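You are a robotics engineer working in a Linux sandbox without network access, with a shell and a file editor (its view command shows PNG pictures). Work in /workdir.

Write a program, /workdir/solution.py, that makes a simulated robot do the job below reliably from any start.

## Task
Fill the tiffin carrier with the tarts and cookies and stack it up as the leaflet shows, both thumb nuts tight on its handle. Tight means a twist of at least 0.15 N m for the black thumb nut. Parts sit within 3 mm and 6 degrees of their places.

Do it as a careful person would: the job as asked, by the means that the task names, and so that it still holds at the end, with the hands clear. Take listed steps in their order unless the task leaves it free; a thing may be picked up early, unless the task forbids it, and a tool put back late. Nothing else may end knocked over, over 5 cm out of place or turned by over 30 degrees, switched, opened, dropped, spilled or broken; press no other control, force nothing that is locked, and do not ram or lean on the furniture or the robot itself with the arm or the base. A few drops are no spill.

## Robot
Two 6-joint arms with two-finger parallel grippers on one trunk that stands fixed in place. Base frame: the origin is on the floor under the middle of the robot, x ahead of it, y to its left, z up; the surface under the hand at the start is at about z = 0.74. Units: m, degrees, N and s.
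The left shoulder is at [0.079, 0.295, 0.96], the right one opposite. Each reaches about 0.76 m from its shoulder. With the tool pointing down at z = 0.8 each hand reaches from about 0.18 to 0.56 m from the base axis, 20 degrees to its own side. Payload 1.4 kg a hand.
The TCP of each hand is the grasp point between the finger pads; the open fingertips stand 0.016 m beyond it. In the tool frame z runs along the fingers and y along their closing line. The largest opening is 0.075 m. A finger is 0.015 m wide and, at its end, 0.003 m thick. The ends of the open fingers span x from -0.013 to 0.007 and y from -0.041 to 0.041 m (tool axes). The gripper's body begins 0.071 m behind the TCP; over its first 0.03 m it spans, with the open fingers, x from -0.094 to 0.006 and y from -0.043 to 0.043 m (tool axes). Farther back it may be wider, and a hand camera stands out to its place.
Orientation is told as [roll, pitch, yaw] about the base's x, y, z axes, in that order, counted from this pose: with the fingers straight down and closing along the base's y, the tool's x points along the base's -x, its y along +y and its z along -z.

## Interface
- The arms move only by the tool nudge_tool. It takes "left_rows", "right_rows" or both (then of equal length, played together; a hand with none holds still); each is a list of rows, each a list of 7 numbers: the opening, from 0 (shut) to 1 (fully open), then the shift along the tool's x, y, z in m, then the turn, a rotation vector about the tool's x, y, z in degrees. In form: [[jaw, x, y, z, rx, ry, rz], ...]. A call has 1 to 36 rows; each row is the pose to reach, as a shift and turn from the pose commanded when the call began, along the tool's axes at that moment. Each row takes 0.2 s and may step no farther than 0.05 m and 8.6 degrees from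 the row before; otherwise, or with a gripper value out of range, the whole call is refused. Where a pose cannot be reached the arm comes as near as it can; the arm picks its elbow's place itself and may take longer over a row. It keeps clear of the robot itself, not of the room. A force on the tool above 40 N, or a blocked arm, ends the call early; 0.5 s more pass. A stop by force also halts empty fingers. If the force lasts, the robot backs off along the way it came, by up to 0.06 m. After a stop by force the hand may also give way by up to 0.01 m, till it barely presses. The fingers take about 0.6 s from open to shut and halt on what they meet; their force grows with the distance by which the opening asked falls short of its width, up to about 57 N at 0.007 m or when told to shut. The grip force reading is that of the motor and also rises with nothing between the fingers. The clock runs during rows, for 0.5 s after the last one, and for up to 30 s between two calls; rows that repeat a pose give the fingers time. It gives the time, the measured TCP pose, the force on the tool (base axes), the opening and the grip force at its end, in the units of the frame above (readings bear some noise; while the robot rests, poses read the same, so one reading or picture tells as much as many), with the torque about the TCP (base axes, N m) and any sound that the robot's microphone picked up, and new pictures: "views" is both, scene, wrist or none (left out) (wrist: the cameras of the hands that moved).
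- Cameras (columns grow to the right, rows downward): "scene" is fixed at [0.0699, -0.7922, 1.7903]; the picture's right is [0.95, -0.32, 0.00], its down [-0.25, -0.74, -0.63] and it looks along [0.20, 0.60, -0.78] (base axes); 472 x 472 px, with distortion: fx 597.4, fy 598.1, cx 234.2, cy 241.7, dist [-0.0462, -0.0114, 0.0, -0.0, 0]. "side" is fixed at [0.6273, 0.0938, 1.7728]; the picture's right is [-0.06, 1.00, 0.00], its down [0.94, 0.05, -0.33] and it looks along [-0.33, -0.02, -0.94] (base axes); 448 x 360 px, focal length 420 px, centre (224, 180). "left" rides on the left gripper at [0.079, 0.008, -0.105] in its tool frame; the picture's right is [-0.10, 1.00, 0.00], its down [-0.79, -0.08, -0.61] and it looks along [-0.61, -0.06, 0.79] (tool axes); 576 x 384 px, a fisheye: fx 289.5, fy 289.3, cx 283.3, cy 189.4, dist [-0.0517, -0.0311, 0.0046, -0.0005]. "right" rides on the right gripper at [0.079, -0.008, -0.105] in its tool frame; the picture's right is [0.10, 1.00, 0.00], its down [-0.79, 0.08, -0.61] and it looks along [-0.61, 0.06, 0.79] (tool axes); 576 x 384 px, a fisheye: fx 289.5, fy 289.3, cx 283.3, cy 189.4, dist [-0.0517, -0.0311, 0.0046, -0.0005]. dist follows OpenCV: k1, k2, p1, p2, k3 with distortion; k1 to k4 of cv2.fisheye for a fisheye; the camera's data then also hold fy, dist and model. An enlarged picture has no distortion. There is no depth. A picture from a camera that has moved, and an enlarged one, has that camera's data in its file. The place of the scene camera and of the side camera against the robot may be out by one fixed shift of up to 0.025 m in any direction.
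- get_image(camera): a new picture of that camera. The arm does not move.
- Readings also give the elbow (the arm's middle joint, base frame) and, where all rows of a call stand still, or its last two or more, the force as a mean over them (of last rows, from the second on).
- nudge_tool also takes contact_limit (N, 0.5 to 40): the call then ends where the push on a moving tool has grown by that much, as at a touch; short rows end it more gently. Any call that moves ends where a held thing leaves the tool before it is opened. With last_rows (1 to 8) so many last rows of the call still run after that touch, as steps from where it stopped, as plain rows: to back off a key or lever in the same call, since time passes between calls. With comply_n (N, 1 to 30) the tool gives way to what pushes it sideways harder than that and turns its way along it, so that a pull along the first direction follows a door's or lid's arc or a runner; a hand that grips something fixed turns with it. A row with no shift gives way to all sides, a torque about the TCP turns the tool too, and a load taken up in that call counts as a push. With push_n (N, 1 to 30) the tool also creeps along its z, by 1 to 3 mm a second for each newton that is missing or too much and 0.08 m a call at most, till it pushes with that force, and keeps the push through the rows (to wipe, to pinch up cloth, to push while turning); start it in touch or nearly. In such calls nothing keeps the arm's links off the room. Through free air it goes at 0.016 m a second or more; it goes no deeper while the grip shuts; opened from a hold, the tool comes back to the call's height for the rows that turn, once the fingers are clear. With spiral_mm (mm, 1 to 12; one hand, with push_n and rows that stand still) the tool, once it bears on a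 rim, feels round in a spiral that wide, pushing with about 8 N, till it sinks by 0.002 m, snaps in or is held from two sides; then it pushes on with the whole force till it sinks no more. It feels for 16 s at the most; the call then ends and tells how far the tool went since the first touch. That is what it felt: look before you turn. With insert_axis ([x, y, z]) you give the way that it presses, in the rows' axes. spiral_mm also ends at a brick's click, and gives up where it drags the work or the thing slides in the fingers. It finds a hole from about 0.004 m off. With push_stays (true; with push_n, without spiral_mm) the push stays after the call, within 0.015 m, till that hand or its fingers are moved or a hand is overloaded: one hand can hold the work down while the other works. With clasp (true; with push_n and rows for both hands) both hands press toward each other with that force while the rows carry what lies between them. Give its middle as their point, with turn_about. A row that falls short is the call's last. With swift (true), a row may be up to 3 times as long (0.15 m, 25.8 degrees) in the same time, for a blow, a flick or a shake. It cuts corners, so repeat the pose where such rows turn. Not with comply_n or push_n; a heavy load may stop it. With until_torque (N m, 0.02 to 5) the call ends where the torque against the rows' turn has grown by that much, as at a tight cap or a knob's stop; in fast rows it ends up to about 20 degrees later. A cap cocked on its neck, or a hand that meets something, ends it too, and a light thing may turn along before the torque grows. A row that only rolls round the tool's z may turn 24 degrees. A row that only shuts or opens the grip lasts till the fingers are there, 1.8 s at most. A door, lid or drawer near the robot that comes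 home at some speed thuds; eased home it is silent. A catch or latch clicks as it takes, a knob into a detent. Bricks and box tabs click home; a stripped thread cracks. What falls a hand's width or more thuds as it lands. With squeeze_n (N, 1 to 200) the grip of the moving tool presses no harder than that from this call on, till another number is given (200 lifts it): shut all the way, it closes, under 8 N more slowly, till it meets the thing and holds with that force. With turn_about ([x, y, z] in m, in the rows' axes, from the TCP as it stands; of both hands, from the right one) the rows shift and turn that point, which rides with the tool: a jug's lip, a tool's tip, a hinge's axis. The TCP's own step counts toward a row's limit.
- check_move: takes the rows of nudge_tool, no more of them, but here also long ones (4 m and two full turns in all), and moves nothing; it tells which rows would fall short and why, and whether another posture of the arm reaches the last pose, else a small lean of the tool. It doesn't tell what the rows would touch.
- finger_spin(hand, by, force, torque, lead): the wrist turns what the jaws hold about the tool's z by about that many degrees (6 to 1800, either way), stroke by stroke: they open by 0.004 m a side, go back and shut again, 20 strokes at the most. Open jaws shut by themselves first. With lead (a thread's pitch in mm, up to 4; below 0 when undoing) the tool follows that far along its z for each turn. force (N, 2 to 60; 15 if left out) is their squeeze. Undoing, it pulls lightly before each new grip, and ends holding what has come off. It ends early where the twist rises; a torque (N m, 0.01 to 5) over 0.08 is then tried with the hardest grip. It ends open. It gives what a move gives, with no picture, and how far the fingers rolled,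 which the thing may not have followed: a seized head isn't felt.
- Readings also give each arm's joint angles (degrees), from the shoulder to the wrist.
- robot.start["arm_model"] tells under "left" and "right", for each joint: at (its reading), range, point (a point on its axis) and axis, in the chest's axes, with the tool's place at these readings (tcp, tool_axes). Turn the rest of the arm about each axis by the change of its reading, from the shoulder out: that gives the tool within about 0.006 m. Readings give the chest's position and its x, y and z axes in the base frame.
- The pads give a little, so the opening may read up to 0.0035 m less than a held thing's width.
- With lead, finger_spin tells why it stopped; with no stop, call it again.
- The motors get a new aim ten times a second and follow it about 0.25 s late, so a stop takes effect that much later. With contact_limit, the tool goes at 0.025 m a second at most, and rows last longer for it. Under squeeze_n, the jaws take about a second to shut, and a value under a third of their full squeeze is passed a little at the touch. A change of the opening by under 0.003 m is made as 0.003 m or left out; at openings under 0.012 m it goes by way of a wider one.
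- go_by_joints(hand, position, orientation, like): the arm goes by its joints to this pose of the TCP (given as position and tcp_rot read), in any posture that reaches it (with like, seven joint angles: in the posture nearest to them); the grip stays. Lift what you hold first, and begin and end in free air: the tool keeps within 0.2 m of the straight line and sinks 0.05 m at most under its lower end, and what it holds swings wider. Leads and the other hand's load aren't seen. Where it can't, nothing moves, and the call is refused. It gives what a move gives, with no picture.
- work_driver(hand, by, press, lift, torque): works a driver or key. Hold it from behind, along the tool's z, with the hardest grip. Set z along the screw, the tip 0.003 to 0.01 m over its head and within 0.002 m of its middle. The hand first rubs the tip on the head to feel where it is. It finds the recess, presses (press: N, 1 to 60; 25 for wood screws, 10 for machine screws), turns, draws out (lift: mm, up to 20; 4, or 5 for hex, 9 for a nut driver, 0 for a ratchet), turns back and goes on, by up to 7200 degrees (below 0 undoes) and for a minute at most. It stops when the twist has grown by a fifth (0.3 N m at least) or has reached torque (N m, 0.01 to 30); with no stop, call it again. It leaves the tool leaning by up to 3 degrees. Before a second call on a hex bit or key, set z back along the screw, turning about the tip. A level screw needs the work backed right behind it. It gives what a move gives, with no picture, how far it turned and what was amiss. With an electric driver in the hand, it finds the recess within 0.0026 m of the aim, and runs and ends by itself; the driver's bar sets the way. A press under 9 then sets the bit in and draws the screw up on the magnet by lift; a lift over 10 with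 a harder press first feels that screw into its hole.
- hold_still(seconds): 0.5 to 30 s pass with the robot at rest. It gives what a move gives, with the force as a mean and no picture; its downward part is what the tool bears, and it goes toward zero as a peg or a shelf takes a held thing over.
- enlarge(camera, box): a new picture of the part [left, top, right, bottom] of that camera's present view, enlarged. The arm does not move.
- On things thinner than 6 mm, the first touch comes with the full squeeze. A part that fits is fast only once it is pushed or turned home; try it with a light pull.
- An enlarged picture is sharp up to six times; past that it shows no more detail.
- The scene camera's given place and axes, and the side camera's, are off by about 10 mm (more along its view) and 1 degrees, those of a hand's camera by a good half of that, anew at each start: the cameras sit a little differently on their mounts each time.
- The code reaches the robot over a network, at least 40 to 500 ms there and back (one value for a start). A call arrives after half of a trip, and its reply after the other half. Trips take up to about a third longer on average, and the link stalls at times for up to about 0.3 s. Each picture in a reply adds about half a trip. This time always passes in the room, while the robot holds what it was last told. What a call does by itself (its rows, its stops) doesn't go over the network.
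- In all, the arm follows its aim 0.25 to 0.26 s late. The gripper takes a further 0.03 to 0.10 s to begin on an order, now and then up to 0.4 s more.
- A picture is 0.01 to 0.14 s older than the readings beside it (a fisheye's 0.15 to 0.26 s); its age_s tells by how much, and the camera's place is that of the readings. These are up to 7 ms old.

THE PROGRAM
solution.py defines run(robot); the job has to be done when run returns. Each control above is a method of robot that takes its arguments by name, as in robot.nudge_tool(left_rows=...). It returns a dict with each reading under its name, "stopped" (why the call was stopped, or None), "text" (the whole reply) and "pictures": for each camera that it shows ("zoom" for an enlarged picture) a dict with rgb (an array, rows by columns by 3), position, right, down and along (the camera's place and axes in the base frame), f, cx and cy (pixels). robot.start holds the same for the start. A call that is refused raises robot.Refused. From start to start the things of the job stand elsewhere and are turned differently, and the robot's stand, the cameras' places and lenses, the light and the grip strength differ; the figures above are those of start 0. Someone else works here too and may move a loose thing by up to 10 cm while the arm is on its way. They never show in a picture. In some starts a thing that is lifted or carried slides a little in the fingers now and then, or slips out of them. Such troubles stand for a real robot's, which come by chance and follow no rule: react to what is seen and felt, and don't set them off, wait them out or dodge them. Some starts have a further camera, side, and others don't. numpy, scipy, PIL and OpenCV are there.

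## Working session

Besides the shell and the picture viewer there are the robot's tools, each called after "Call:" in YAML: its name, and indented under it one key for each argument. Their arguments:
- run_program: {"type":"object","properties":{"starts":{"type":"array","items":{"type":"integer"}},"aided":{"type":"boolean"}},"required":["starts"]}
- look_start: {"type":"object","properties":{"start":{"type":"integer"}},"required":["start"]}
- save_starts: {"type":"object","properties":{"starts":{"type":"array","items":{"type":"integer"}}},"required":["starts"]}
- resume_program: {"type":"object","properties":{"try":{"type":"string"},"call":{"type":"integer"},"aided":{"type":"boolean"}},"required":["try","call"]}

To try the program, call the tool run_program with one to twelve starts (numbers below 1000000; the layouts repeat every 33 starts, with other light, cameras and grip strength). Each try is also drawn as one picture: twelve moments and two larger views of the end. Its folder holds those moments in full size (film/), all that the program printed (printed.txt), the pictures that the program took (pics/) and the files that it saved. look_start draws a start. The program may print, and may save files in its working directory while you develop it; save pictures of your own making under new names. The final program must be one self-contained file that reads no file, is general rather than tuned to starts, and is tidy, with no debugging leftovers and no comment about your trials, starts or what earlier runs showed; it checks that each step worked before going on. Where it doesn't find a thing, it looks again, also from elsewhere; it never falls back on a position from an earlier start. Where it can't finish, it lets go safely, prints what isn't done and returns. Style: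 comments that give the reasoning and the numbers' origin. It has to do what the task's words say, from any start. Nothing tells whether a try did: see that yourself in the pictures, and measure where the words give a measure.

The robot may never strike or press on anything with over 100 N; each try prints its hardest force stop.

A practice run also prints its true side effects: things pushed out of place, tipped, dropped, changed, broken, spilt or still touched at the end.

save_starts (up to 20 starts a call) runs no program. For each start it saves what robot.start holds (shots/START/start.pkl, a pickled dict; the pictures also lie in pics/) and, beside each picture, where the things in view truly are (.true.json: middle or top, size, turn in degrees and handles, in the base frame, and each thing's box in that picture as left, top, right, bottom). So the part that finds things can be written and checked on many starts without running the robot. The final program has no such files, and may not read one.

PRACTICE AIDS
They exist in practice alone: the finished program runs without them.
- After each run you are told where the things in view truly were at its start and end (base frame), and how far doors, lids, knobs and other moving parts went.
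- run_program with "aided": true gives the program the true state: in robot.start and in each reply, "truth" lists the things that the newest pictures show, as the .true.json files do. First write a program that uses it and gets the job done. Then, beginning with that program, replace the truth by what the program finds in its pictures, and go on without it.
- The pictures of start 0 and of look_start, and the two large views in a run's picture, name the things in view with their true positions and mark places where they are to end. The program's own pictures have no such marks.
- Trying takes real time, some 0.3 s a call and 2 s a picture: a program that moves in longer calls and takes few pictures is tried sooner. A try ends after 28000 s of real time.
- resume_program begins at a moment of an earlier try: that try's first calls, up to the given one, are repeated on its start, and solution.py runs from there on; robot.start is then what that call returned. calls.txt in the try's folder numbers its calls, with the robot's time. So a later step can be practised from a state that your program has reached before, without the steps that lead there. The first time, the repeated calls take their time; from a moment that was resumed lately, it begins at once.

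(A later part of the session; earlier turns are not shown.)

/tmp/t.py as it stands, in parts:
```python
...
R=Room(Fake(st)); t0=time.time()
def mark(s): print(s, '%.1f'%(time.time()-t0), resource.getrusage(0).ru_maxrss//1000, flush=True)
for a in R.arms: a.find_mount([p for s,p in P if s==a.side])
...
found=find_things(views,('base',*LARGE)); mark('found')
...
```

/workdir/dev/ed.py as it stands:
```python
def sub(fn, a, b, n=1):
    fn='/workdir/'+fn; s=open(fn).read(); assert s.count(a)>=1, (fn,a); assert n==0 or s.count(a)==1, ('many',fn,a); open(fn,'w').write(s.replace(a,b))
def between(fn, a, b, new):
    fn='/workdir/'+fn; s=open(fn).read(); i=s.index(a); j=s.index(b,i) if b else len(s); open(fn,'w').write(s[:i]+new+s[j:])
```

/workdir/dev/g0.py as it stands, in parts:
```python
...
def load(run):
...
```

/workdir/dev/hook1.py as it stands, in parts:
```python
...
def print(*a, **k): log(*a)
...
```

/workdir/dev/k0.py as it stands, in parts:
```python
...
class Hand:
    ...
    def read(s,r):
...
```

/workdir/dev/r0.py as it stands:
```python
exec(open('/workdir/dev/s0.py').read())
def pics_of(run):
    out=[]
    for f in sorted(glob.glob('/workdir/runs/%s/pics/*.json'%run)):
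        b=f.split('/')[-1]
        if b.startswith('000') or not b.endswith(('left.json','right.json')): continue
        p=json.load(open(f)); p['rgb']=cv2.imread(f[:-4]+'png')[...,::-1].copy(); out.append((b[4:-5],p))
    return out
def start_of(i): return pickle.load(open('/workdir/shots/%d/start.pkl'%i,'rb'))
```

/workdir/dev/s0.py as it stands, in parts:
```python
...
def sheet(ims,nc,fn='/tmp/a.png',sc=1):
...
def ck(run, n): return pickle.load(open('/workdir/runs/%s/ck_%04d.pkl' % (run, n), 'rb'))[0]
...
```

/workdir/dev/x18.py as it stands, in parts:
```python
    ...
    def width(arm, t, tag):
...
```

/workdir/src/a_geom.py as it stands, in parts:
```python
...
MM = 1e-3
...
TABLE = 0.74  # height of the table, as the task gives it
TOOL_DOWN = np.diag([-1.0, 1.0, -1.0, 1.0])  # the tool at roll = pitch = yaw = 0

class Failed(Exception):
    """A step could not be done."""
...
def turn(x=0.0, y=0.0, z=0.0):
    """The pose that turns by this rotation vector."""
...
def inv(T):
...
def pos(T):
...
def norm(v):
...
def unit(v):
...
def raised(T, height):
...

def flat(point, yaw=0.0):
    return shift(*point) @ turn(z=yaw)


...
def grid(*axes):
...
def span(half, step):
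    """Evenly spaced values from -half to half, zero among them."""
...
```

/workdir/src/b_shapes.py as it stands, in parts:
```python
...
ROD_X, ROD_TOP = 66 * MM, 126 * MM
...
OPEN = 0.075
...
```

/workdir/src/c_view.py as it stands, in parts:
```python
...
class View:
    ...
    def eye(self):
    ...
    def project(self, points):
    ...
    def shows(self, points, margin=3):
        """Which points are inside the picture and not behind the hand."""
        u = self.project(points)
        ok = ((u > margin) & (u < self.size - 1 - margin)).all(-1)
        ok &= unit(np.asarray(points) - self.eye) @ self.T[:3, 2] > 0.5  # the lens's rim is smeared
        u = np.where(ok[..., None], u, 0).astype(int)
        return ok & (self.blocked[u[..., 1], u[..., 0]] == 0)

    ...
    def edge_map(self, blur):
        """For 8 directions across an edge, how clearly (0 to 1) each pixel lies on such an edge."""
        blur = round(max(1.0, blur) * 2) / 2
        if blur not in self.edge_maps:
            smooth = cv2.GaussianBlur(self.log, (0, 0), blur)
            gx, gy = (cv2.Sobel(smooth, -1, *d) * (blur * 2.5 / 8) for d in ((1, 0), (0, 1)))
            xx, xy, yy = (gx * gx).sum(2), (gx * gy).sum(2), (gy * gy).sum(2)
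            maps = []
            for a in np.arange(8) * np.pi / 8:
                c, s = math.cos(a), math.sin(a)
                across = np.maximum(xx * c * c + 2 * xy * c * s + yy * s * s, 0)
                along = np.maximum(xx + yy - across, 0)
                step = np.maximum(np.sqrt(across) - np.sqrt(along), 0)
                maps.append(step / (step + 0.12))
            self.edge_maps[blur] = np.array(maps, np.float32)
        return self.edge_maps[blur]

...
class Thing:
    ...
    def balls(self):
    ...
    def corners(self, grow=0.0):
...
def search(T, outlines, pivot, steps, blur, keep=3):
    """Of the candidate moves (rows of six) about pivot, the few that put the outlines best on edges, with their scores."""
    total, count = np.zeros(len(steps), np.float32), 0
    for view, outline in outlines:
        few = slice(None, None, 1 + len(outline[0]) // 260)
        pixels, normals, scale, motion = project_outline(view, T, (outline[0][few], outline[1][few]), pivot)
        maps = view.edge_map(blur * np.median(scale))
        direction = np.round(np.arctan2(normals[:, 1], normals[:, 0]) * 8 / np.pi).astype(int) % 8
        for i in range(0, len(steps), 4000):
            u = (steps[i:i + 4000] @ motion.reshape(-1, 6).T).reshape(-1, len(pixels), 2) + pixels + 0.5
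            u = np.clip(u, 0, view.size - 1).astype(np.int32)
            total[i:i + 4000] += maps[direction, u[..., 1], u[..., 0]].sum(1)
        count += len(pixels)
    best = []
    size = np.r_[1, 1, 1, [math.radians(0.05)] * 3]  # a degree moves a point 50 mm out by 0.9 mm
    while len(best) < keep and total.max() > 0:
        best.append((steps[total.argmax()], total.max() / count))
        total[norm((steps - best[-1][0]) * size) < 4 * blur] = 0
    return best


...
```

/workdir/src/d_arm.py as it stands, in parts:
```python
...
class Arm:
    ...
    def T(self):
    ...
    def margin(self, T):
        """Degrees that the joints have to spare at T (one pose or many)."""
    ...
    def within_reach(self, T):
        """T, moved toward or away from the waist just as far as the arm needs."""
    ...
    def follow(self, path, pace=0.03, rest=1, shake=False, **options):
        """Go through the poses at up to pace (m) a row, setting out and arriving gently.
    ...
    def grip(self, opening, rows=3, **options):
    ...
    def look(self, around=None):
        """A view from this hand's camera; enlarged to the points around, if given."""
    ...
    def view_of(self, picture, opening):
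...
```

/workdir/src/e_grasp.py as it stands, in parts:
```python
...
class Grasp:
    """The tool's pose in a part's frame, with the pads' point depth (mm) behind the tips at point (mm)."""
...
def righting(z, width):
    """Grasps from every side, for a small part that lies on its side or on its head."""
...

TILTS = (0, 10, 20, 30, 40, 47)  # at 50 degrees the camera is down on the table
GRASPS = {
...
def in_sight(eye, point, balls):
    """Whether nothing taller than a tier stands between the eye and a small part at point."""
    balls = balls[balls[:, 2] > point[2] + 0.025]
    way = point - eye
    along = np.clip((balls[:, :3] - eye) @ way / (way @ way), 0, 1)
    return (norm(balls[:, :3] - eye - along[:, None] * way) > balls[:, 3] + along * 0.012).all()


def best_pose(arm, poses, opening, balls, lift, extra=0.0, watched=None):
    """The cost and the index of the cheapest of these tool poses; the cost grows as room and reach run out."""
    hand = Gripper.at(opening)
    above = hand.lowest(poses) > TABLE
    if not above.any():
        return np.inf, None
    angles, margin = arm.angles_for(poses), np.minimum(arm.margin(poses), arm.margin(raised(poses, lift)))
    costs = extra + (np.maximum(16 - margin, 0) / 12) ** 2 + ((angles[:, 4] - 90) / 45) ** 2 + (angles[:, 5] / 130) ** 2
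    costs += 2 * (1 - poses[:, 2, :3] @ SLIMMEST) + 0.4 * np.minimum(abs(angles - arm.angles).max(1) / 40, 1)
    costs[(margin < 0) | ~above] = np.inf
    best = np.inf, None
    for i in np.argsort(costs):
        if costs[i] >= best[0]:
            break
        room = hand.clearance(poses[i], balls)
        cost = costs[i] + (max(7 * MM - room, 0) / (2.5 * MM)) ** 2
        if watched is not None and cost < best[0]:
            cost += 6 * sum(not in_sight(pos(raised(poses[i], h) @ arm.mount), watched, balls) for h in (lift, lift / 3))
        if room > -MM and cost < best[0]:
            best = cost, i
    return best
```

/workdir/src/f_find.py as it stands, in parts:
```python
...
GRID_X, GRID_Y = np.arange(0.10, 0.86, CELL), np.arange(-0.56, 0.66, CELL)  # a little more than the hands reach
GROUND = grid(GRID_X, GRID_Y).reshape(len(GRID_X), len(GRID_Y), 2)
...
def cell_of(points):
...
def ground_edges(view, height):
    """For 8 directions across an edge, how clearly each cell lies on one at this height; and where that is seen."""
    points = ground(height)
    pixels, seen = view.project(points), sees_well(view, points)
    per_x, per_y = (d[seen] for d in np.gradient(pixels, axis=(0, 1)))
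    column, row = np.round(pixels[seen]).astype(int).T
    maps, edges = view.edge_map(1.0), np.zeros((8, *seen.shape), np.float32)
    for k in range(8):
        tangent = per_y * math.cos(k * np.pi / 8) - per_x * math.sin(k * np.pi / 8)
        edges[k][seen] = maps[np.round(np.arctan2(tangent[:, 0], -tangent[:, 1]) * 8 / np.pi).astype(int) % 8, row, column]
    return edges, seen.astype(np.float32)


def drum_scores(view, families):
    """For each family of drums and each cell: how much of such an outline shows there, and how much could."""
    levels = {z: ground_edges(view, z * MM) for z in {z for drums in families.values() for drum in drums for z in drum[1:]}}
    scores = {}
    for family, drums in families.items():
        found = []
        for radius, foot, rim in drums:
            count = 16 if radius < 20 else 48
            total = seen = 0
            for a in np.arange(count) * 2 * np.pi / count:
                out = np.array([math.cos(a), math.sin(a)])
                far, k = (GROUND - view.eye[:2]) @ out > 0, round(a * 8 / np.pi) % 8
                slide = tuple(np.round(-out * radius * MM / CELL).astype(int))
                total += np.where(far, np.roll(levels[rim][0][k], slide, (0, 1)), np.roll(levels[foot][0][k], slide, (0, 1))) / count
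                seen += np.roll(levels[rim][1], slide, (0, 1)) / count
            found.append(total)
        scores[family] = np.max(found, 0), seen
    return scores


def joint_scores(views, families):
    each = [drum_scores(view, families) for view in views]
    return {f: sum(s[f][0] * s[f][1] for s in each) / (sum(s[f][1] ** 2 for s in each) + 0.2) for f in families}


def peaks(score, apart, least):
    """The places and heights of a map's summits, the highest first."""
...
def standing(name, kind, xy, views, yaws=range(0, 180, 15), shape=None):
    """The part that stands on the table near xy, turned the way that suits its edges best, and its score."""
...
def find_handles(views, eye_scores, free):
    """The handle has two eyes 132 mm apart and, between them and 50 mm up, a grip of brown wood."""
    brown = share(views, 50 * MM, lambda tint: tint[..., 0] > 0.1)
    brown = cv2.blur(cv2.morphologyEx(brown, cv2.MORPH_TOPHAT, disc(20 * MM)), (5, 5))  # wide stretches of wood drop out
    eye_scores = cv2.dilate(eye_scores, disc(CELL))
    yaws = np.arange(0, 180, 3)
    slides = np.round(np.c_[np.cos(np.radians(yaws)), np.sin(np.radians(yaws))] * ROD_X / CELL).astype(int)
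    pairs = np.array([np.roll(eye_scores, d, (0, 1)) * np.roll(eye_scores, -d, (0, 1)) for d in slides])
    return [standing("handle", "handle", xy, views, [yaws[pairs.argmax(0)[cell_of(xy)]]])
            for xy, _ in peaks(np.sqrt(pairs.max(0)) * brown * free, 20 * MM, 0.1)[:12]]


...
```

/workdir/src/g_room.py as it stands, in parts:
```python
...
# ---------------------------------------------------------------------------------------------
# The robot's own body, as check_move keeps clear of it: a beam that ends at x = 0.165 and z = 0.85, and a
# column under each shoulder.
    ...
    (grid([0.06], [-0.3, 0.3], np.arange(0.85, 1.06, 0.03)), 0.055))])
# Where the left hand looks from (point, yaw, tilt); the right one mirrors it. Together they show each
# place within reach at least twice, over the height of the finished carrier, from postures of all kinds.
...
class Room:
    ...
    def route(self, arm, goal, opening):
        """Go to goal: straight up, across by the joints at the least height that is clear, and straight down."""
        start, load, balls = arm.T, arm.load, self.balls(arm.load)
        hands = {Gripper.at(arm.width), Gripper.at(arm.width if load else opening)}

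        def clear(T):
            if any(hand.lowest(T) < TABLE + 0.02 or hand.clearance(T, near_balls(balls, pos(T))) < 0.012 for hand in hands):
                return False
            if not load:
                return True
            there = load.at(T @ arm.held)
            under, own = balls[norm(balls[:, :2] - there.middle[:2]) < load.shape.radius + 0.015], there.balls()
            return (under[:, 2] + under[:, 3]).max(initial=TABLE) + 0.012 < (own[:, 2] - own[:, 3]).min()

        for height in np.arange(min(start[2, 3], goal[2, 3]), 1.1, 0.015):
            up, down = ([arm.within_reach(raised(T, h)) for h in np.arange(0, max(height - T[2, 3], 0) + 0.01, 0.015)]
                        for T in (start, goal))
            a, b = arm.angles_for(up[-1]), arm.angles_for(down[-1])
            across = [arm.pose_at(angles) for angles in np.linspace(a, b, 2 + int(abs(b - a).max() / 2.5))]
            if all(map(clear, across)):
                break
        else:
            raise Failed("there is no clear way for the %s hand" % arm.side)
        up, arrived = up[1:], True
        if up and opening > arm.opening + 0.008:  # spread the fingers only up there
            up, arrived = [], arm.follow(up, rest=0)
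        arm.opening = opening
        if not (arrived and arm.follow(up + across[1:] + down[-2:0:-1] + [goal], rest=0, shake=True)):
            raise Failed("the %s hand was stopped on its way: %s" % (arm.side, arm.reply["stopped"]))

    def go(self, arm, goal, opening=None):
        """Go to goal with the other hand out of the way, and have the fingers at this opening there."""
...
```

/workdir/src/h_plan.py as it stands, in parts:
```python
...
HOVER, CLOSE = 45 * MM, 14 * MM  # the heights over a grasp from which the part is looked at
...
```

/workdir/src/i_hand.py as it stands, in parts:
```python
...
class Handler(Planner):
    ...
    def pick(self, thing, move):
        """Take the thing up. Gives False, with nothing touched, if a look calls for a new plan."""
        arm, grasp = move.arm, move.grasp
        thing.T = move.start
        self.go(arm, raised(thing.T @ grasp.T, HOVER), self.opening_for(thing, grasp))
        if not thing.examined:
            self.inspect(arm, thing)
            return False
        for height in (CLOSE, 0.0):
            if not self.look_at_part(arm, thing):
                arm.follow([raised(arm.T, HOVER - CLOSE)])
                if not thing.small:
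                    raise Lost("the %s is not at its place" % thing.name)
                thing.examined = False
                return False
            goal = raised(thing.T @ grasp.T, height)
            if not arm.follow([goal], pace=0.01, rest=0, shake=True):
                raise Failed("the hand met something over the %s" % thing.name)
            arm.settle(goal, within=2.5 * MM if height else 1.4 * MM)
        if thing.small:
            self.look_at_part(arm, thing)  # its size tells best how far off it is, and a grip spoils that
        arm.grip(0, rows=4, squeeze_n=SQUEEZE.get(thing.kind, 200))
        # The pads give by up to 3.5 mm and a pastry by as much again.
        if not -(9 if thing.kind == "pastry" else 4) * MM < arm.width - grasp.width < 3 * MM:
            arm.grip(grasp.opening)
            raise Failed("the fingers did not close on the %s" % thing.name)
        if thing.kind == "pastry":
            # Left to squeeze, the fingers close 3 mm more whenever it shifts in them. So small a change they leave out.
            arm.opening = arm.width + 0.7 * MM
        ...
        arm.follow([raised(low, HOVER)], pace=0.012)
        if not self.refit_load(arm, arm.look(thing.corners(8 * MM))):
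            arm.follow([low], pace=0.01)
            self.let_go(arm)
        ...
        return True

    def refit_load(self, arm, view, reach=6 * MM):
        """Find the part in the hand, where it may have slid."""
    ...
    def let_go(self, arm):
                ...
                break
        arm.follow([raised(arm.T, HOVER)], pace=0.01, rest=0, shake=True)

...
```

```bash
cd /workdir; awk '/===== run_down/{p=1} p' runs/035_start0/log.txt | grep -vE "fit (base|nut)|stroke " | cut -c1-110 | awk '{printf "%s%s", $0, (NR%2? " || ":"\n")}' | sed 's/  */ /g' | head -120
```

```text
===== run_down [] 750 || nut left 117.55 carrier 438.7 48.7 743.2 -0.3 0.3 89.5
 nut left 117.61 carrier 438.8 48.7 743.1 -0.4 0.3 89.5 || twist left 0.050 w 23.2 yaw -90 tilt 35 F -1.6 1.0 0.4
 twist left 0.030 w 23.2 yaw -90 tilt 35 F -1.9 0.0 0.4 || twist left 0.030 w 23.1 yaw -90 tilt 35 F -1.2 0.5 -0.2
 twist left 0.100 w 22.8 yaw -90 tilt 35 F -5.1 0.2 -0.2 || nut left 116.95 carrier 437.9 48.0 743.1 -0.4 0.3 89.6
 twist left 0.060 w 23.0 yaw -90 tilt 34 F -2.2 0.6 0.2 || twist left 0.030 w 23.0 yaw -90 tilt 34 F -2.1 0.3 0.1
 twist left 0.000 w 23.2 yaw -90 tilt 35 F -2.0 0.5 -0.2 || twist left 0.090 w 23.1 yaw -90 tilt 35 F -2.9 0.3 -0.3
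 nut left 115.68 carrier 437.5 48.2 743.2 -0.3 0.2 89.7 || twist left 0.070 w 23.0 yaw -89 tilt 34 F -2.5 -0.1 0.0
 twist left 0.060 w 22.7 yaw -89 tilt 35 F -5.1 0.9 -0.8 || twist left 0.000 w 23.2 yaw -90 tilt 35 F -1.6 0.3 -0.8
 twist left 0.050 w 23.2 yaw -90 tilt 35 F -2.3 -0.4 -0.3 || nut left 114.96 carrier 437.8 48.2 743.3 -0.5 0.4 89.8
 twist left 0.040 w 23.5 yaw -89 tilt 34 F -2.8 0.3 0.3 || twist left 0.050 w 23.0 yaw -90 tilt 35 F -1.6 0.7 1.2
 twist left 0.060 w 22.7 yaw -90 tilt 35 F -1.4 0.5 -0.6 || twist left 0.020 w 23.0 yaw -90 tilt 35 F -1.5 -0.4 -0.1
 nut left 113.91 carrier 437.7 48.6 743.3 -0.4 0.2 89.9 || twist left 0.060 w 23.2 yaw -89 tilt 35 F -1.6 0.5 0.7
 twist left 0.020 w 23.2 yaw -90 tilt 35 F -1.7 0.1 0.1 || twist left 0.040 w 22.8 yaw -89 tilt 34 F -1.2 0.1 0.2
 twist left 0.050 w 22.7 yaw -89 tilt 35 F -2.4 -0.2 0.4 || nut left 112.85 carrier 437.7 48.9 743.2 -0.4 0.2 90.1
 twist left 0.050 w 23.0 yaw -89 tilt 35 F -2.0 0.6 -0.4 || twist left 0.050 w 23.2 yaw -89 tilt 34 F -0.6 1.0 1.3
 twist left 0.070 w 23.1 yaw -89 tilt 35 F -2.1 0.1 0.0 || nut left 111.82 carrier 437.8 48.3 744.2 -0.5 0.7 90.7
===== run_down [] 826 || nut right 116.61 carrier 436.2 49.2 745.0 0.3 0.2 89.8
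 nut right 118.35 carrier 436.2 49.1 743.9 0.2 -0.1 89.9 || twist right 0.020 w 23.2 yaw 23 tilt 36 F -3.8 -2.0 0.7
 twist right 0.080 w 22.8 yaw 23 tilt 36 F -1.4 -1.4 0.4 || twist right 0.080 w 22.7 yaw 23 tilt 36 F 0.2 -0.3 -0.6
 twist right 0.080 w 23.0 yaw 23 tilt 36 F -1.7 -0.8 0.0 || nut right 114.98 carrier 435.9 46.2 744.8 0.4 0.8 88.8
 twist right 0.050 w 23.1 yaw 22 tilt 35 F 0.0 -0.7 0.3 || twist right 0.020 w 23.4 yaw 22 tilt 35 F 0.9 -0.1 0.6
 twist right 0.030 w 23.0 yaw 22 tilt 35 F -2.8 -1.6 0.1 || twist right 0.020 w 22.7 yaw 22 tilt 35 F -1.6 -0.5 -0.3
 nut right 115.95 carrier 435.7 48.0 743.8 0.5 -0.4 87.8 || twist right 0.070 w 23.1 yaw 21 tilt 35 F -1.3 -1.0 0.2
 twist right 0.050 w 23.2 yaw 21 tilt 36 F -1.2 -1.3 0.4 || twist right 0.070 w 23.1 yaw 21 tilt 36 F 0.1 -0.4 -0.1
 twist right 0.100 w 23.0 yaw 21 tilt 36 F -0.5 -0.3 0.3 || nut right 114.95 carrier 435.3 47.6 743.7 0.3 -0.5 87.7
 twist right 0.080 w 23.0 yaw 29 tilt 36 F 2.3 1.4 0.4 || twist right 0.070 w 23.2 yaw 29 tilt 36 F 0.6 -0.1 0.2
 twist right 0.090 w 23.0 yaw 29 tilt 36 F 0.6 0.8 0.9 || twist right 0.050 w 22.7 yaw 29 tilt 36 F 1.0 0.6 -0.2
 nut right 113.81 carrier 435.6 44.1 743.6 0.0 0.2 86.6 || twist right 0.080 w 23.0 yaw 28 tilt 35 F 0.2 0.3 -0.4
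 twist right 0.040 w 23.0 yaw 28 tilt 35 F -1.8 -0.6 -0.7 || twist right 0.060 w 23.1 yaw 28 tilt 35 F 0.7 1.7 0.5
 twist right 0.080 w 23.2 yaw 28 tilt 35 F -0.1 0.6 -0.2 || nut right 112.81 carrier 435.8 43.4 743.8 0.0 0.3 85.1
 twist right 0.090 w 23.0 yaw 26 tilt 36 F -0.2 -1.5 -1.0 || twist right 0.070 w 22.7 yaw 26 tilt 36 F -0.1 0.1 -0.1
 twist right 0.110 w 22.8 yaw 26 tilt 35 F -1.3 -1.5 0.5 || nut right 112.53 carrier 434.8 43.3 743.5 0.1 0.0 84.1
 twist right 0.140 w 23.2 yaw 25 tilt 36 F -1.0 -2.4 0.5 || twist right 0.150 w 23.2 yaw 25 tilt 36 F -0.6 -1.1 0.9
===== tighten [] 907 || nut left 111.48 carrier 436.7 44.1 743.4 -0.4 0.2 84.0
 nut left 111.44 carrier 436.9 44.2 743.4 -0.6 0.2 84.1 || nut right 112.26 carrier 435.1 45.3 743.7 0.0 -0.1 83.4
 nut right 112.11 carrier 434.9 45.1 743.8 0.1 -0.1 83.3 || 921 grip 0.0 -> 22.5 F 44.5
 922 grip 0.0 -> 22.5 F 45.2 || twist left 0.290 w 22.4 yaw -27 tilt 36 F 0.1 -1.5 1.5
 twist left 0.320 w 22.4 yaw -33 tilt 36 F -1.7 -0.7 0.4 || nut left 111.59 carrier 436.3 42.9 743.3 -0.6 0.4 83.0
 930 grip 0.0 -> 22.7 F 45.2 || twist right 0.200 w 22.5 yaw 92 tilt 36 F 1.5 0.1 0.1
 twist right 0.390 w 22.5 yaw 85 tilt 36 F 6.7 1.8 0.4 || nut right 112.06 carrier 435.9 43.8 743.7 0.1 -0.1 82.1
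 938 grip 0.0 -> 22.8 F 45.3 || twist left 0.220 w 22.4 yaw -28 tilt 36 F 0.2 -1.4 -0.5
 twist left 0.340 w 22.3 yaw -35 tilt 36 F -1.6 0.0 -0.2 || 942 grip 32.0 -> 32.2 F 0.0
 943 grip 32.0 -> 31.8 F 0.1 || The carrier is filled and stacked, and both nuts are tight.
```

```bash
cd /workdir
cat > /tmp/e.py <<'EOF'
exec(open('/workdir/dev/ed.py').read())
sub('src/c_view.py', 'For 8 directions across an edge, how clearly (0 to 1) each pixel', 'For 8 directions across an edge, how clearly (0 to 255) each pixel')
sub('src/c_view.py', '''                maps.append(step / (step + 0.12))
            self.edge_maps[blur] = np.array(maps, np.float32)''', '''                maps.append((255 * step / (step + 0.12) + 0.5).astype(np.uint8))
            self.edge_maps[blur] = np.array(maps)''')
sub('src/c_view.py', '''        for i in range(0, len(steps), 4000):
            u = (steps[i:i + 4000] @''', '''        for i in range(0, len(steps), 1000):
            u = (steps[i:i + 1000] @''')
sub('src/c_view.py', 'total[i:i + 4000] += maps[direction, u[..., 1], u[..., 0]].sum(1)', 'total[i:i + 1000] += maps[direction, u[..., 1], u[..., 0]].sum(1) / 255')
sub('src/f_find.py', 'astype(int) % 8, row, column]\n', 'astype(int) % 8, row, column] / 255\n')
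sub('src/f_find.py', '''    each = [drum_scores(view, families) for view in views]
    return {f: sum(s[f][0] * s[f][1] for s in each) / (sum(s[f][1] ** 2 for s in each) + 0.2) for f in families}
''', '''    sums = dict.fromkeys(families, 0)
    for view in views:
        for family, (total, seen) in drum_scores(view, families).items():
            sums[family] += np.array([total * seen, seen ** 2])
    return {family: shown / (showable + 0.2) for family, (shown, showable) in sums.items()}
''')
EOF
python /tmp/e.py; sed -i 's/resource.getrusage(0).ru_maxrss\/\/1000/resource.getrusage(0).ru_maxrss\/\/1000, [l for l in open("\/proc\/self\/status") if "RssAnon" in l]/' /tmp/t.py; OMP_NUM_THREADS=1 python /tmp/t.py | grep -E "^(mount|views|align|found|adjust|clutter)"; grep -E "fit base" runs/035_start5/log.txt | tail -150 | awk '{printf "%s ", $4}'
```

```text
mount 0.8 157 ['RssAnon:\t   59344 kB\n']
views 0.8 157 ['RssAnon:\t  100908 kB\n']
align 9.0 262 ['RssAnon:\t  154952 kB\n']
found 20.8 320 ['RssAnon:\t  164660 kB\n']
adjust 21.7 320 ['RssAnon:\t  164876 kB\n']
clutter 23.0 320 ['RssAnon:\t  164876 kB\n']
0.63 0.71 0.64 0.63 0.65 0.64 0.62 0.62 0.68 0.68 0.65 0.64 0.63 0.64 0.64 0.65 0.69 0.53 0.53 0.54 0.53 0.65 0.53 0.65 0.64 0.69 0.63 0.61 0.68 0.66 0.67 0.65 0.65 0.66 0.66 0.71 0.64 0.63 0.64 0.65 0.63 0.64 0.63 0.65 0.63 0.61 0.65 0.63 0.64 0.64 0.63 0.69 0.64 0.65 0.65 0.67 0.66 0.65 0.68 0.55 0.56 0.56 0.57 0.56 0.54 0.63 0.64 0.63 0.63 0.63 0.63 0.62 0.63 0.64 0.57 0.57 0.58 0.58 0.60 0.58 0.56 0.56 0.56 0.55 0.60 0.59 0.59 0.60 0.60 0.60 0.60 0.60 0.49 0.62 0.59 0.60 0.56 0.60 0.61 0.59 0.65 0.67 0.59 0.67 0.58 0.66 0.58 0.63 0.58 0.63 0.58 0.63 0.58 0.64 0.57 0.65 0.57 0.66 0.58 0.68 0.57 0.67 0.58 0.67 0.59 0.68 0.59 0.67 0.58 0.67 0.68 0.57 0.58 0.58 0.61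 0.62 0.58 0.59 0.65 0.68 0.59 0.68 0.58 0.68 0.58 0.66 0.59 0.67 0.58 0.66 
```

```bash
cd /workdir; cat > /tmp/e.py <<'EOF'
exec(open('/workdir/dev/ed.py').read())
sub('src/f_find.py', 'astype(int) % 8, row, column] / 255\n', 'astype(int) % 8, row, column]\n')
sub('src/f_find.py', 'np.zeros((8, *seen.shape), np.float32)', 'np.zeros((8, *seen.shape), np.uint8)')
sub('src/f_find.py', 'return edges, seen.astype(np.float32)', 'return edges, seen')
sub('src/f_find.py', '''            total = seen = 0
''', '''            total, seen = np.zeros((2, *GROUND.shape[:2]), np.uint16)
''')
sub('src/f_find.py', '''far, k = (GROUND - view.eye[:2]) @ out > 0, round''', '''far, k = (GRID_X[:, None] - view.eye[0]) * out[0] > (view.eye[1] - GRID_Y) * out[1], round''')
sub('src/f_find.py', '''np.roll(levels[foot][0][k], slide, (0, 1))) / count
                seen += np.roll(levels[rim][1], slide, (0, 1)) / count
            found.append(total)
        scores[family] = np.max(found, 0), seen''', '''np.roll(levels[foot][0][k], slide, (0, 1)))
                seen += np.roll(levels[rim][1], slide, (0, 1))
            found.append(total / np.float32(255 * count))
        scores[family] = np.max(found, 0), seen / np.float32(count)''')
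sub('src/f_find.py', '''    pairs = np.array([np.roll(eye_scores, d, (0, 1)) * np.roll(eye_scores, -d, (0, 1)) for d in slides])
    return [standing("handle", "handle", xy, views, [yaws[pairs.argmax(0)[cell_of(xy)]]])
            for xy, _ in peaks(np.sqrt(pairs.max(0)) * brown * free, 20 * MM, 0.1)[:12]]''', '''    best, yaw_at = np.zeros((2, *brown.shape))
    for yaw, d in zip(yaws, slides):
        both = np.roll(eye_scores, d, (0, 1)) * np.roll(eye_scores, -d, (0, 1))
        best, yaw_at = np.maximum(best, both), np.where(both > best, yaw, yaw_at)
    return [standing("handle", "handle", xy, views, [yaw_at[cell_of(xy)]])
            for xy, _ in peaks(np.sqrt(best) * brown * free, 20 * MM, 0.1)[:12]]''')
EOF
python /tmp/e.py;  OMP_NUM_THREADS=1 python /tmp/t.py | cut -c1-70
```

```text
14 dict_keys(['position', 'right', 'down', 'along', 'f', 'cx', 'cy', '
mount 0.8 157 ['RssAnon:\t   59360 kB\n']
views 0.8 157 ['RssAnon:\t  100924 kB\n']
align 7.0 224 ['RssAnon:\t  151880 kB\n']
found 16.4 235 ['RssAnon:\t  161068 kB\n']
yellow [344. 152. 740.] 0.00
pink [510. 310. 740.] 0.00
green [338. 306. 740.] 0.00
lid [526. 150. 740.] 0.00
base [460.  -8. 740.] 0.00
handle [360.  -4. 740.] 0.00
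nut [558.  50. 740.] 0.01
nut [284. -10. 740.] 0.02
chocolate [ 372. -350.  743.] 0.04
chocolate [ 280. -106.  743.] 0.01
pineapple [588. -16. 743.] 0.03
pineapple [ 310. -356.  743.] 0.09
pineapple [ 620. -192.  743.] 0.04
cashew [ 552. -132.  743.] 0.01
chocolate [ 512. -272.  743.] 0.07
cashew [ 254. -192.  743.] 0.04
cashew [ 244. -364.  743.] 0.07
chocolate [ 376. -200.  743.] 0.16
cashew [ 456. -220.  743.] 0.12
pineapple [ 408. -128.  743.] 0.16
cashew [598. 456. 743.] 0.82
chocolate [ 722. -558.  743.] 0.31
cashew [522. 624. 743.] 0.27
adjust 17.3 235 ['RssAnon:\t  161280 kB\n']
clutter 18.5 235 ['RssAnon:\t  161280 kB\n']
```

```bash
cd /workdir; grep -n "nut" runs/035_start1/log.txt | tail -20 | cut -c1-220; cat > /tmp/t2.py <<'EOF'
exec(open('/workdir/dev/r0.py').read())
J=ck('035_start1',30); P=pics_of('035_start1')[:14]
views=[J.arms[s=='right'].view_of(p,OPEN) for s,p in P]
ims=[]
for k in (0,1,2,4,7,8,9,11):
    v=views[k]; im=v.rgb.copy()
    for x,z,c in ((.165,.85,(255,0,0)),(.165,.797,(0,255,0)),(.155,.84,(255,255,0))):
        X=np.c_[np.full(60,x),np.linspace(-.5,.5,60),np.full(60,z)]
        for u in v.project(X)[unit(X-v.eye)@v.T[:3,2]>.3]: cv2.circle(im,tuple(int(a) for a in u),1,c,-1)
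    ims.append(im)
sheet(ims,3,sc=.8)
EOF
OMP_NUM_THREADS=1 python /tmp/t2.py
```

```text
744:   892 examine nut doubt 0.03 -> nut lean 6 score 0.65 lead 0.20 d -3.8 -7.9 2.7 (0.3s)
745:Setback with putting on the nuts: no hand can bring the nut to its place.
747: stock 413.9 101.7 85.0 nut 170.0 112.0 740.0 0.08
749:   924 fit nut 0.13 d 0.2 0.2 3.7 -0.0 0.0 0.0  FAILED
750:      nut left 118.00 carrier 412.0 101.0 743.2 0.2 0.2 83.6
752:   926 fit nut 0.64 d -0.1 -0.5 0.4 0.0 0.0 -0.0
753:      nut right 116.79 carrier 412.9 98.3 744.9 0.1 0.9 83.9
754:===== start_nut [] 926
755:Setback with putting on the nuts: no hand can bring the nut to its place.
757: stock 412.9 102.3 85.0 nut 172.0 112.0 740.0 0.05; cashew 560.0 554.0 740.0 0.76
759:   958 fit nut 0.19 d -0.3 -0.0 -4.7 -0.0 -0.0 -0.0  FAILED
760:      nut left 118.00 carrier 412.7 101.0 743.1 0.1 0.3 84.4
762:   960 fit nut 0.67 d -0.3 -0.6 -0.4 0.0 -0.0 0.0
763:      nut right 116.35 carrier 413.0 98.6 744.8 0.1 0.7 84.2
764:===== start_nut [] 960
765: 960 pick nut at 172.0 112.0 740.0 lean 0 left cost 18.9 yaw 0 tilt 0 -> 420.1 165.6 855.1 lean 1 yaw -6 tilt -0
767:   962 examine nut doubt 0.05 -> nut lean 81 score -0.05 lead 0.00 d 8.7 -3.6 7.7 (0.4s)
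768:   965 examine nut doubt 0.05 -> nut lean 5 score 0.65 lead 0.23 d -3.6 -5.4 0.3 (0.3s)
769:Setback with putting on the nuts: no hand can bring the nut to its place.
770:Not done: putting on the nuts, tightening the nuts.
```

View /tmp/a.png

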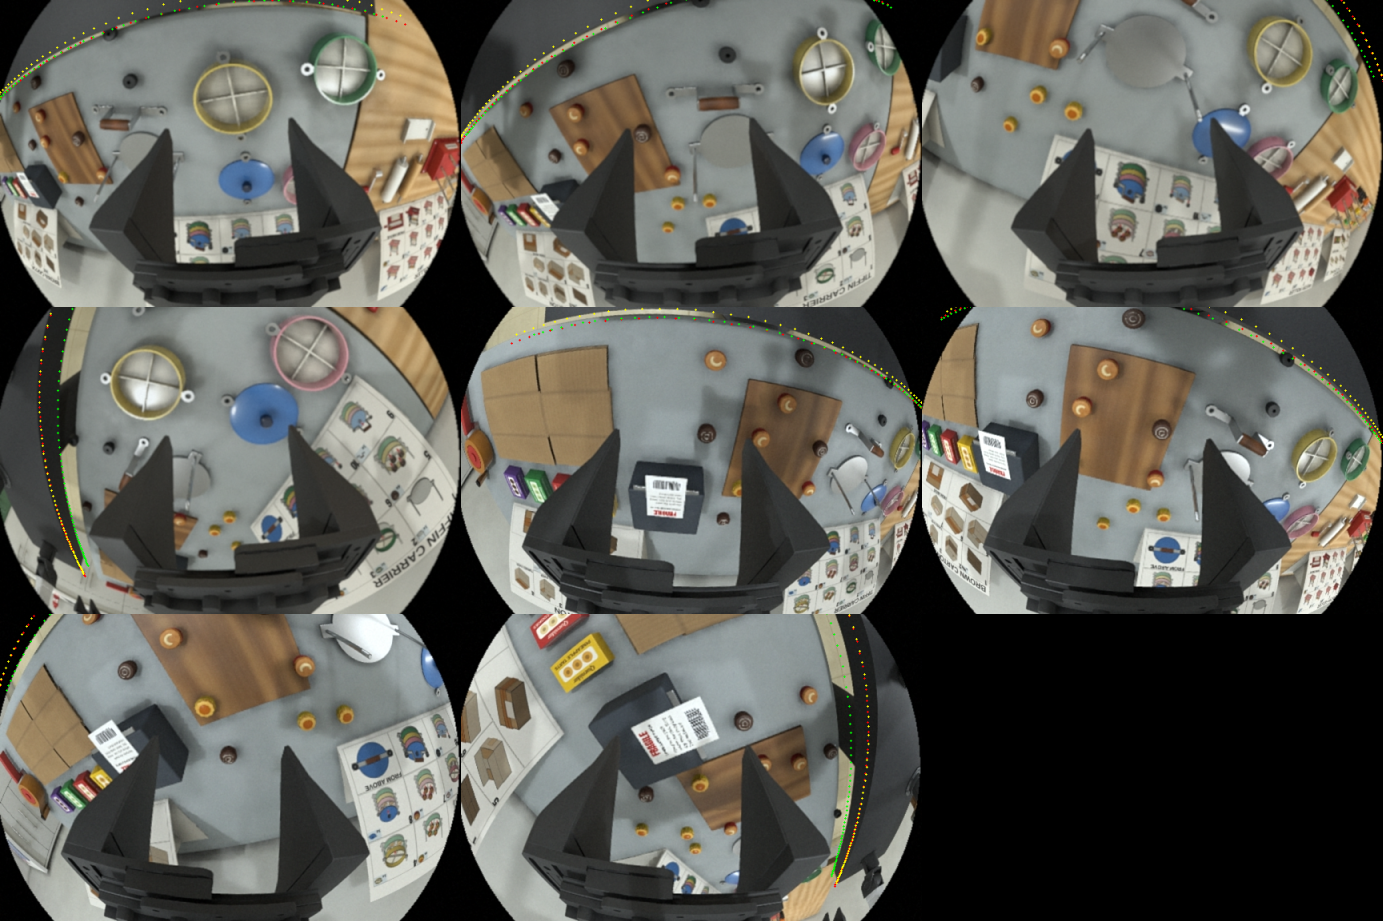

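```bash
cd /workdir; cat > /tmp/t2.py <<'EOF'
exec(open('/workdir/dev/r0.py').read())
J=ck('035_start1',30); P=pics_of('035_start1')[:14]
views=[J.arms[s=='right'].view_of(p,OPEN) for s,p in P]
ims=[]
for k in (0,1,4,8,11):
    v=views[k]; c=v.project([.168,.108,.75]); S=6; print(k, v.eye, c)
    M=np.float32([[S,0,225-S*c[0]],[0,S,200-S*c[1]]]); im=cv2.warpAffine(np.clip(v.rgb*1.6,0,255).astype(np.uint8),M,(450,400),flags=cv2.INTER_CUBIC)
    for x,z,col in ((.165,.85,(255,0,0)),(.165,.797,(0,255,0)),(.155,.84,(255,255,0)),(.155,.807,(0,255,255)),(.16,.74,(255,0,255))):
        X=np.c_[np.full(200,x),np.linspace(-.2,.4,200),np.full(200,z)]
        for u in v.project(X)[::2]: cv2.circle(im,tuple(int(a) for a in (u-c)*S+[225,200]),1,col,-1)
    ims.append(im)
ims.append(cv2.imread('/workdir/runs/035_start1/o_0965.jpg')[:400,:450,::-1])
sheet(ims,3)
EOF
OMP_NUM_THREADS=1 python /tmp/t2.py
```

```text
0 [0.16 0.29 1.07] [134.76  40.67]
1 [0.17 0.1  1.07] [296.6   -1.51]
4 [0.37 0.42 1.07] [ 89.88 167.75]
8 [ 0.18 -0.09  1.06] [452.1   61.81]
11 [ 0.36 -0.42  1.06] [469.53 249.03]
```

View /tmp/a.png

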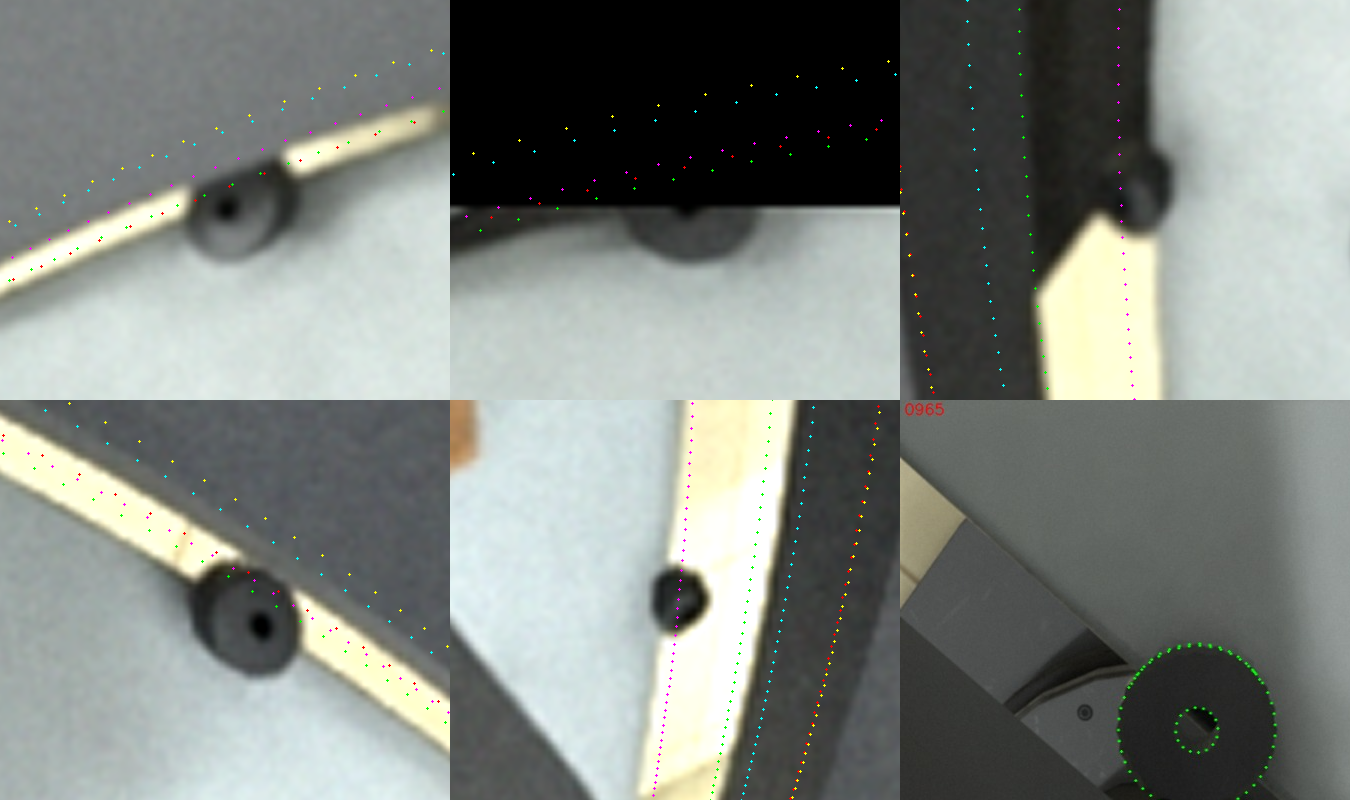

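```bash
cd /workdir; cat > /tmp/e.py <<'EOF'
exec(open('/workdir/dev/ed.py').read())
# --- the beam
sub('src/a_geom.py', '''TOOL_DOWN = np''', '''BEAM_FACE, BEAM_LEVELS = 0.162, (0.8, 0.847)  # the beam that carries the arms, as its own cameras show it
TOOL_DOWN = np''')
sub('src/a_geom.py', '''def flat(point''', '''def lifted(T, height):
    """Tool poses (one or many) raised by height; by the robot's beam they come forward, too, out from under it."""
    T = raised(T, height)
    T[..., 0, 3] += np.clip(BEAM_FACE + 0.033 - T[..., 0, 3], 0, 0.6 * height)
    return T


def flat(point''')
sub('src/c_view.py', '''        """Which points are inside the picture and not behind the hand."""
        u = self.project(points)
''', '''        """Which points are inside the picture and not behind the hand or the robot's beam."""
        u, way = self.project(points), self.eye - points
''')
sub('src/c_view.py', '''        ok &= unit(np.asarray(points) - self.eye) @ self.T[:3, 2] > 0.5  # the lens's rim is smeared
''', '''        ok &= way @ self.T[:3, 2] < -0.5 * norm(way)  # the lens's rim is smeared
        for z in BEAM_LEVELS:
            ok &= (self.eye[2] < z) | (points[..., 2] > z) | (way[..., 0] * (z - points[..., 2]) > way[..., 2] * (BEAM_FACE - points[..., 0]))
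''')
between('src/g_room.py', "# The robot's own body", "# Where the left hand", '''# The robot's own body with the margin that check_move keeps: the beam, and a column under each shoulder.
BODY = np.concatenate([np.c_[centres, np.full(len(centres), radius)] for centres, radius in (
    (grid([0.155], span(0.55, 0.01), np.linspace(0.807, 0.84, 4)), 0.01),
    (grid(np.arange(0.03, 0.15, 0.02), span(0.56, 0.02), [0.835]), 0.015),
    (grid([0.06], [-0.3, 0.3], np.arange(0.85, 1.06, 0.03)), 0.055))])
''')
sub('src/g_room.py', 'arm.within_reach(raised(T, h))', 'arm.within_reach(lifted(T, h))')
sub('src/e_grasp.py', 'arm.margin(raised(poses, lift))', 'arm.margin(lifted(poses, lift))')
sub('src/e_grasp.py', 'pos(raised(poses[i], h) @ arm.mount)', 'pos(lifted(poses[i], h) @ arm.mount)')
sub('src/e_grasp.py', '''    return (norm(balls[:, :3] - eye - along[:, None] * way) > balls[:, 3] + along * 0.012).all()''', '''    return (norm(balls[:, :3] - eye - along[:, None] * way) > balls[:, 3] + along * 0.012).all()''')
# --- grasps
between('src/e_grasp.py', 'TILTS = (', 'ROUND = ', '''def stretching(z, width):
    """Shallow grasps with the flattest hand whose camera stays off the table, for a small part at the end of the reach."""
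    return [Grasp((-short, 0, z + higher), 0, tilt, depth, width, 12, cost=cost)
            for tilt, depth, higher, short, cost in ((50, 4, 0, 0, 6), (53, 3, 1, 0, 12), (55, 2, 3, 0, 18), (55, 1, 3, 2.5, 26))]


TILTS = (0, 10, 20, 30, 40, 47)  # at 55 degrees the camera is down on the table
BACK_TILTS = (-30, -20, -10)  # the other way, the fingers' roots are down on it at 37
GRASPS = {
    # The bare base is light enough to be carried by the top of a rod.
    "base": [Grasp((ROD_X / MM, 0, 105), yaw, tilt, 5, 6, 22, cost=abs(abs(yaw) - 90) / 45)
             for yaw in (-135, -110, -90, -70, 70, 90, 110, 135, 180) for tilt in TILTS],
    # A tier is pinched by a divider, clear of the crossing one, with the tips' lower corner 1 mm over the floor.
    "tier": [Grasp(turn(z=yaw)[:3, :3] @ [along, 0, 5 + 5.5 * math.sin(math.radians(tilt))], yaw, tilt, 0, 3, 16)
             for yaw in (0, 90) for tilt in TILTS for along in (-15, 19) if along < 0 or tilt >= 20],
    "lid": [Grasp((0, 0, 19.5), yaw, tilt, 7, 19.6, 16) for yaw in range(0, 180, 15) for tilt in TILTS],
    "handle": [Grasp((0, 0, 47), 90, tilt, 10, 57.6, 16) for tilt in TILTS]
              + [Grasp((0, 0, 49.5), 0, tilt, 8, 18, 16, cost=0.5) for tilt in TILTS],
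    "nut": [Grasp((0, 0, 12), 0, tilt, 6, 23.7, 14) for tilt in BACK_TILTS + TILTS] + stretching(12.5, 23.7) + righting(11.5, 23.7),
    # A pastry is held by the rim of its cup. The cup's wall leans by 8 degrees, so the hand may, too.
    "pastry": [Grasp((0, 0, 13.4), 0, tilt, 5.5, 29.4, 12, roll, cost=abs(roll) / 20)
               for tilt in BACK_TILTS + TILTS for roll in (-8, 0, 8)] + stretching(13.4, 29.4) + righting(12, 29.4),
}
# A pastry keeps a dent from about 7 N on, and a set squeeze overshoots at the touch. But the pastry gives
# a millimetre for each newton, so the fingers are sent to an opening 3 mm short of its width.
PASTRY_GRIP = 26.4 * MM
SQUEEZE = {"nut": 30}  # any other part gets 200 N, which lifts the limit
''')
# --- pick
sub('src/i_hand.py', 'self.go(arm, raised(thing.T @ grasp.T, HOVER), self', 'self.go(arm, lifted(thing.T @ grasp.T, HOVER), self')
sub('src/i_hand.py', 'arm.follow([raised(arm.T, HOVER - CLOSE)])', 'arm.follow([lifted(arm.T, HOVER - CLOSE)])')
sub('src/i_hand.py', 'goal = raised(thing.T @ grasp.T, height)', 'goal = lifted(thing.T @ grasp.T, height)')
between('src/i_hand.py', '        arm.grip(0, rows=4', '        if not self.refit_load(arm, arm.look(thing.corners(8 * MM))):', '''        arm.grip(PASTRY_GRIP if thing.kind == "pastry" else 0, rows=4, squeeze_n=SQUEEZE.get(thing.kind, 200))
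        if thing.kind != "pastry" and not -4 * MM < arm.width - grasp.width < 3 * MM:  # the pads give by up to 3.5 mm
            arm.grip(grasp.opening)
            raise Failed("the fingers did not close on the %s" % thing.name)
        arm.load, arm.held, arm.grasp, low = thing, inv(arm.T) @ thing.T, grasp, arm.T
        arm.follow([lifted(low, HOVER)], pace=0.012)
''')
sub('src/i_hand.py', 'arm.follow([raised(arm.T, HOVER)], pace=0.01, rest=0, shake=True)', 'arm.follow([lifted(arm.T, HOVER)], pace=0.01, rest=0, shake=True)')
EOF
python /tmp/e.py; grep -n "def run_down" -B3 src/k_nuts.py | head; python - <<'EOF'
import json
t=json.load(open('/workdir/shots/11/pics/000_scene.true.json'))
for x in t['things'][:16]: print({k:v for k,v in x.items() if k!='box'})
EOF
```

```text
126-    def twist(arm):
127-        return arm.reply[arm.side + "_ft_torque"][2]
128-
129:    def run_down(self, arm):
{'name': 'tiffin carrier base', 'centre': [0.44, -0.05, 0.803], 'size': [0.15, 0.11, 0.126], 'yaw': -90.0, 'tilt': 0, 'foot_top_z': [0.74, 0.866]}
{'name': 'green tiffin tier', 'centre': [0.281, 0.258, 0.755], 'size': [0.149, 0.11, 0.03], 'yaw': -169.0, 'tilt': 0, 'foot_top_z': [0.74, 0.77]}
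{'name': 'baked pineapple tart', 'centre': [0.559, -0.194, 0.751], 'size': [0.029, 0.029, 0.021], 'yaw': -159.0, 'tilt': 0, 'foot_top_z': [0.74, 0.761]}
{'name': 'baked pineapple tart', 'centre': [0.215, -0.115, 0.751], 'size': [0.029, 0.029, 0.021], 'yaw': 94.0, 'tilt': 0, 'foot_top_z': [0.74, 0.761]}
{'name': 'baked pineapple tart', 'centre': [0.365, -0.405, 0.751], 'size': [0.029, 0.029, 0.021], 'yaw': -75.0, 'tilt': 0, 'foot_top_z': [0.74, 0.761]}
{'name': 'baked pineapple tart', 'centre': [0.566, -0.074, 0.751], 'size': [0.029, 0.029, 0.021], 'yaw': -14.0, 'tilt': 0, 'foot_top_z': [0.74, 0.761]}
{'name': 'yellow tiffin tier', 'centre': [0.305, 0.114, 0.755], 'size': [0.149, 0.11, 0.03], 'yaw': -4.0, 'tilt': 0, 'foot_top_z': [0.74, 0.77]}
{'name': 'chocolate tart', 'centre': [0.386, -0.185, 0.759], 'size': [0.029, 0.029, 0.021], 'yaw': 69.0, 'tilt': 0, 'foot_top_z': [0.748, 0.769]}
{'name': 'chocolate tart', 'centre': [0.5, -0.17, 0.755], 'size': [0.029, 0.029, 0.021], 'yaw': 72.0, 'tilt': 21, 'foot_top_z': [0.738, 0.771]}
{'name': 'chocolate tart', 'centre': [0.324, -0.122, 0.751], 'size': [0.029, 0.029, 0.021], 'yaw': 28.0, 'tilt': 180, 'foot_top_z': [0.74, 0.761]}
{'name': 'chocolate tart', 'centre': [0.55, -0.263, 0.751], 'size': [0.029, 0.029, 0.021], 'yaw': -96.0, 'tilt': 0, 'foot_top_z': [0.74, 0.761]}
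{'name': 'pink tiffin tier', 'centre': [0.479, 0.262, 0.755], 'size': [0.149, 0.11, 0.03], 'yaw': -5.0, 'tilt': 0, 'foot_top_z': [0.74, 0.77]}
{'name': 'cashew cookie', 'centre': [0.22, -0.198, 0.751], 'size': [0.029, 0.029, 0.021], 'yaw': 121.0, 'tilt': 0, 'foot_top_z': [0.74, 0.761]}
{'name': 'cashew cookie', 'centre': [0.202, -0.282, 0.751], 'size': [0.029, 0.029, 0.021], 'yaw': -113.0, 'tilt': 0, 'foot_top_z': [0.74, 0.761]}
{'name': 'cashew cookie', 'centre': [0.243, -0.399, 0.751], 'size': [0.029, 0.029, 0.021], 'yaw': 89.0, 'tilt': 0, 'foot_top_z': [0.74, 0.761]}
{'name': 'cashew cookie', 'centre': [0.298, -0.396, 0.751], 'size': [0.029, 0.029, 0.021], 'yaw': 81.0, 'tilt': 0, 'foot_top_z': [0.74, 0.761]}
```

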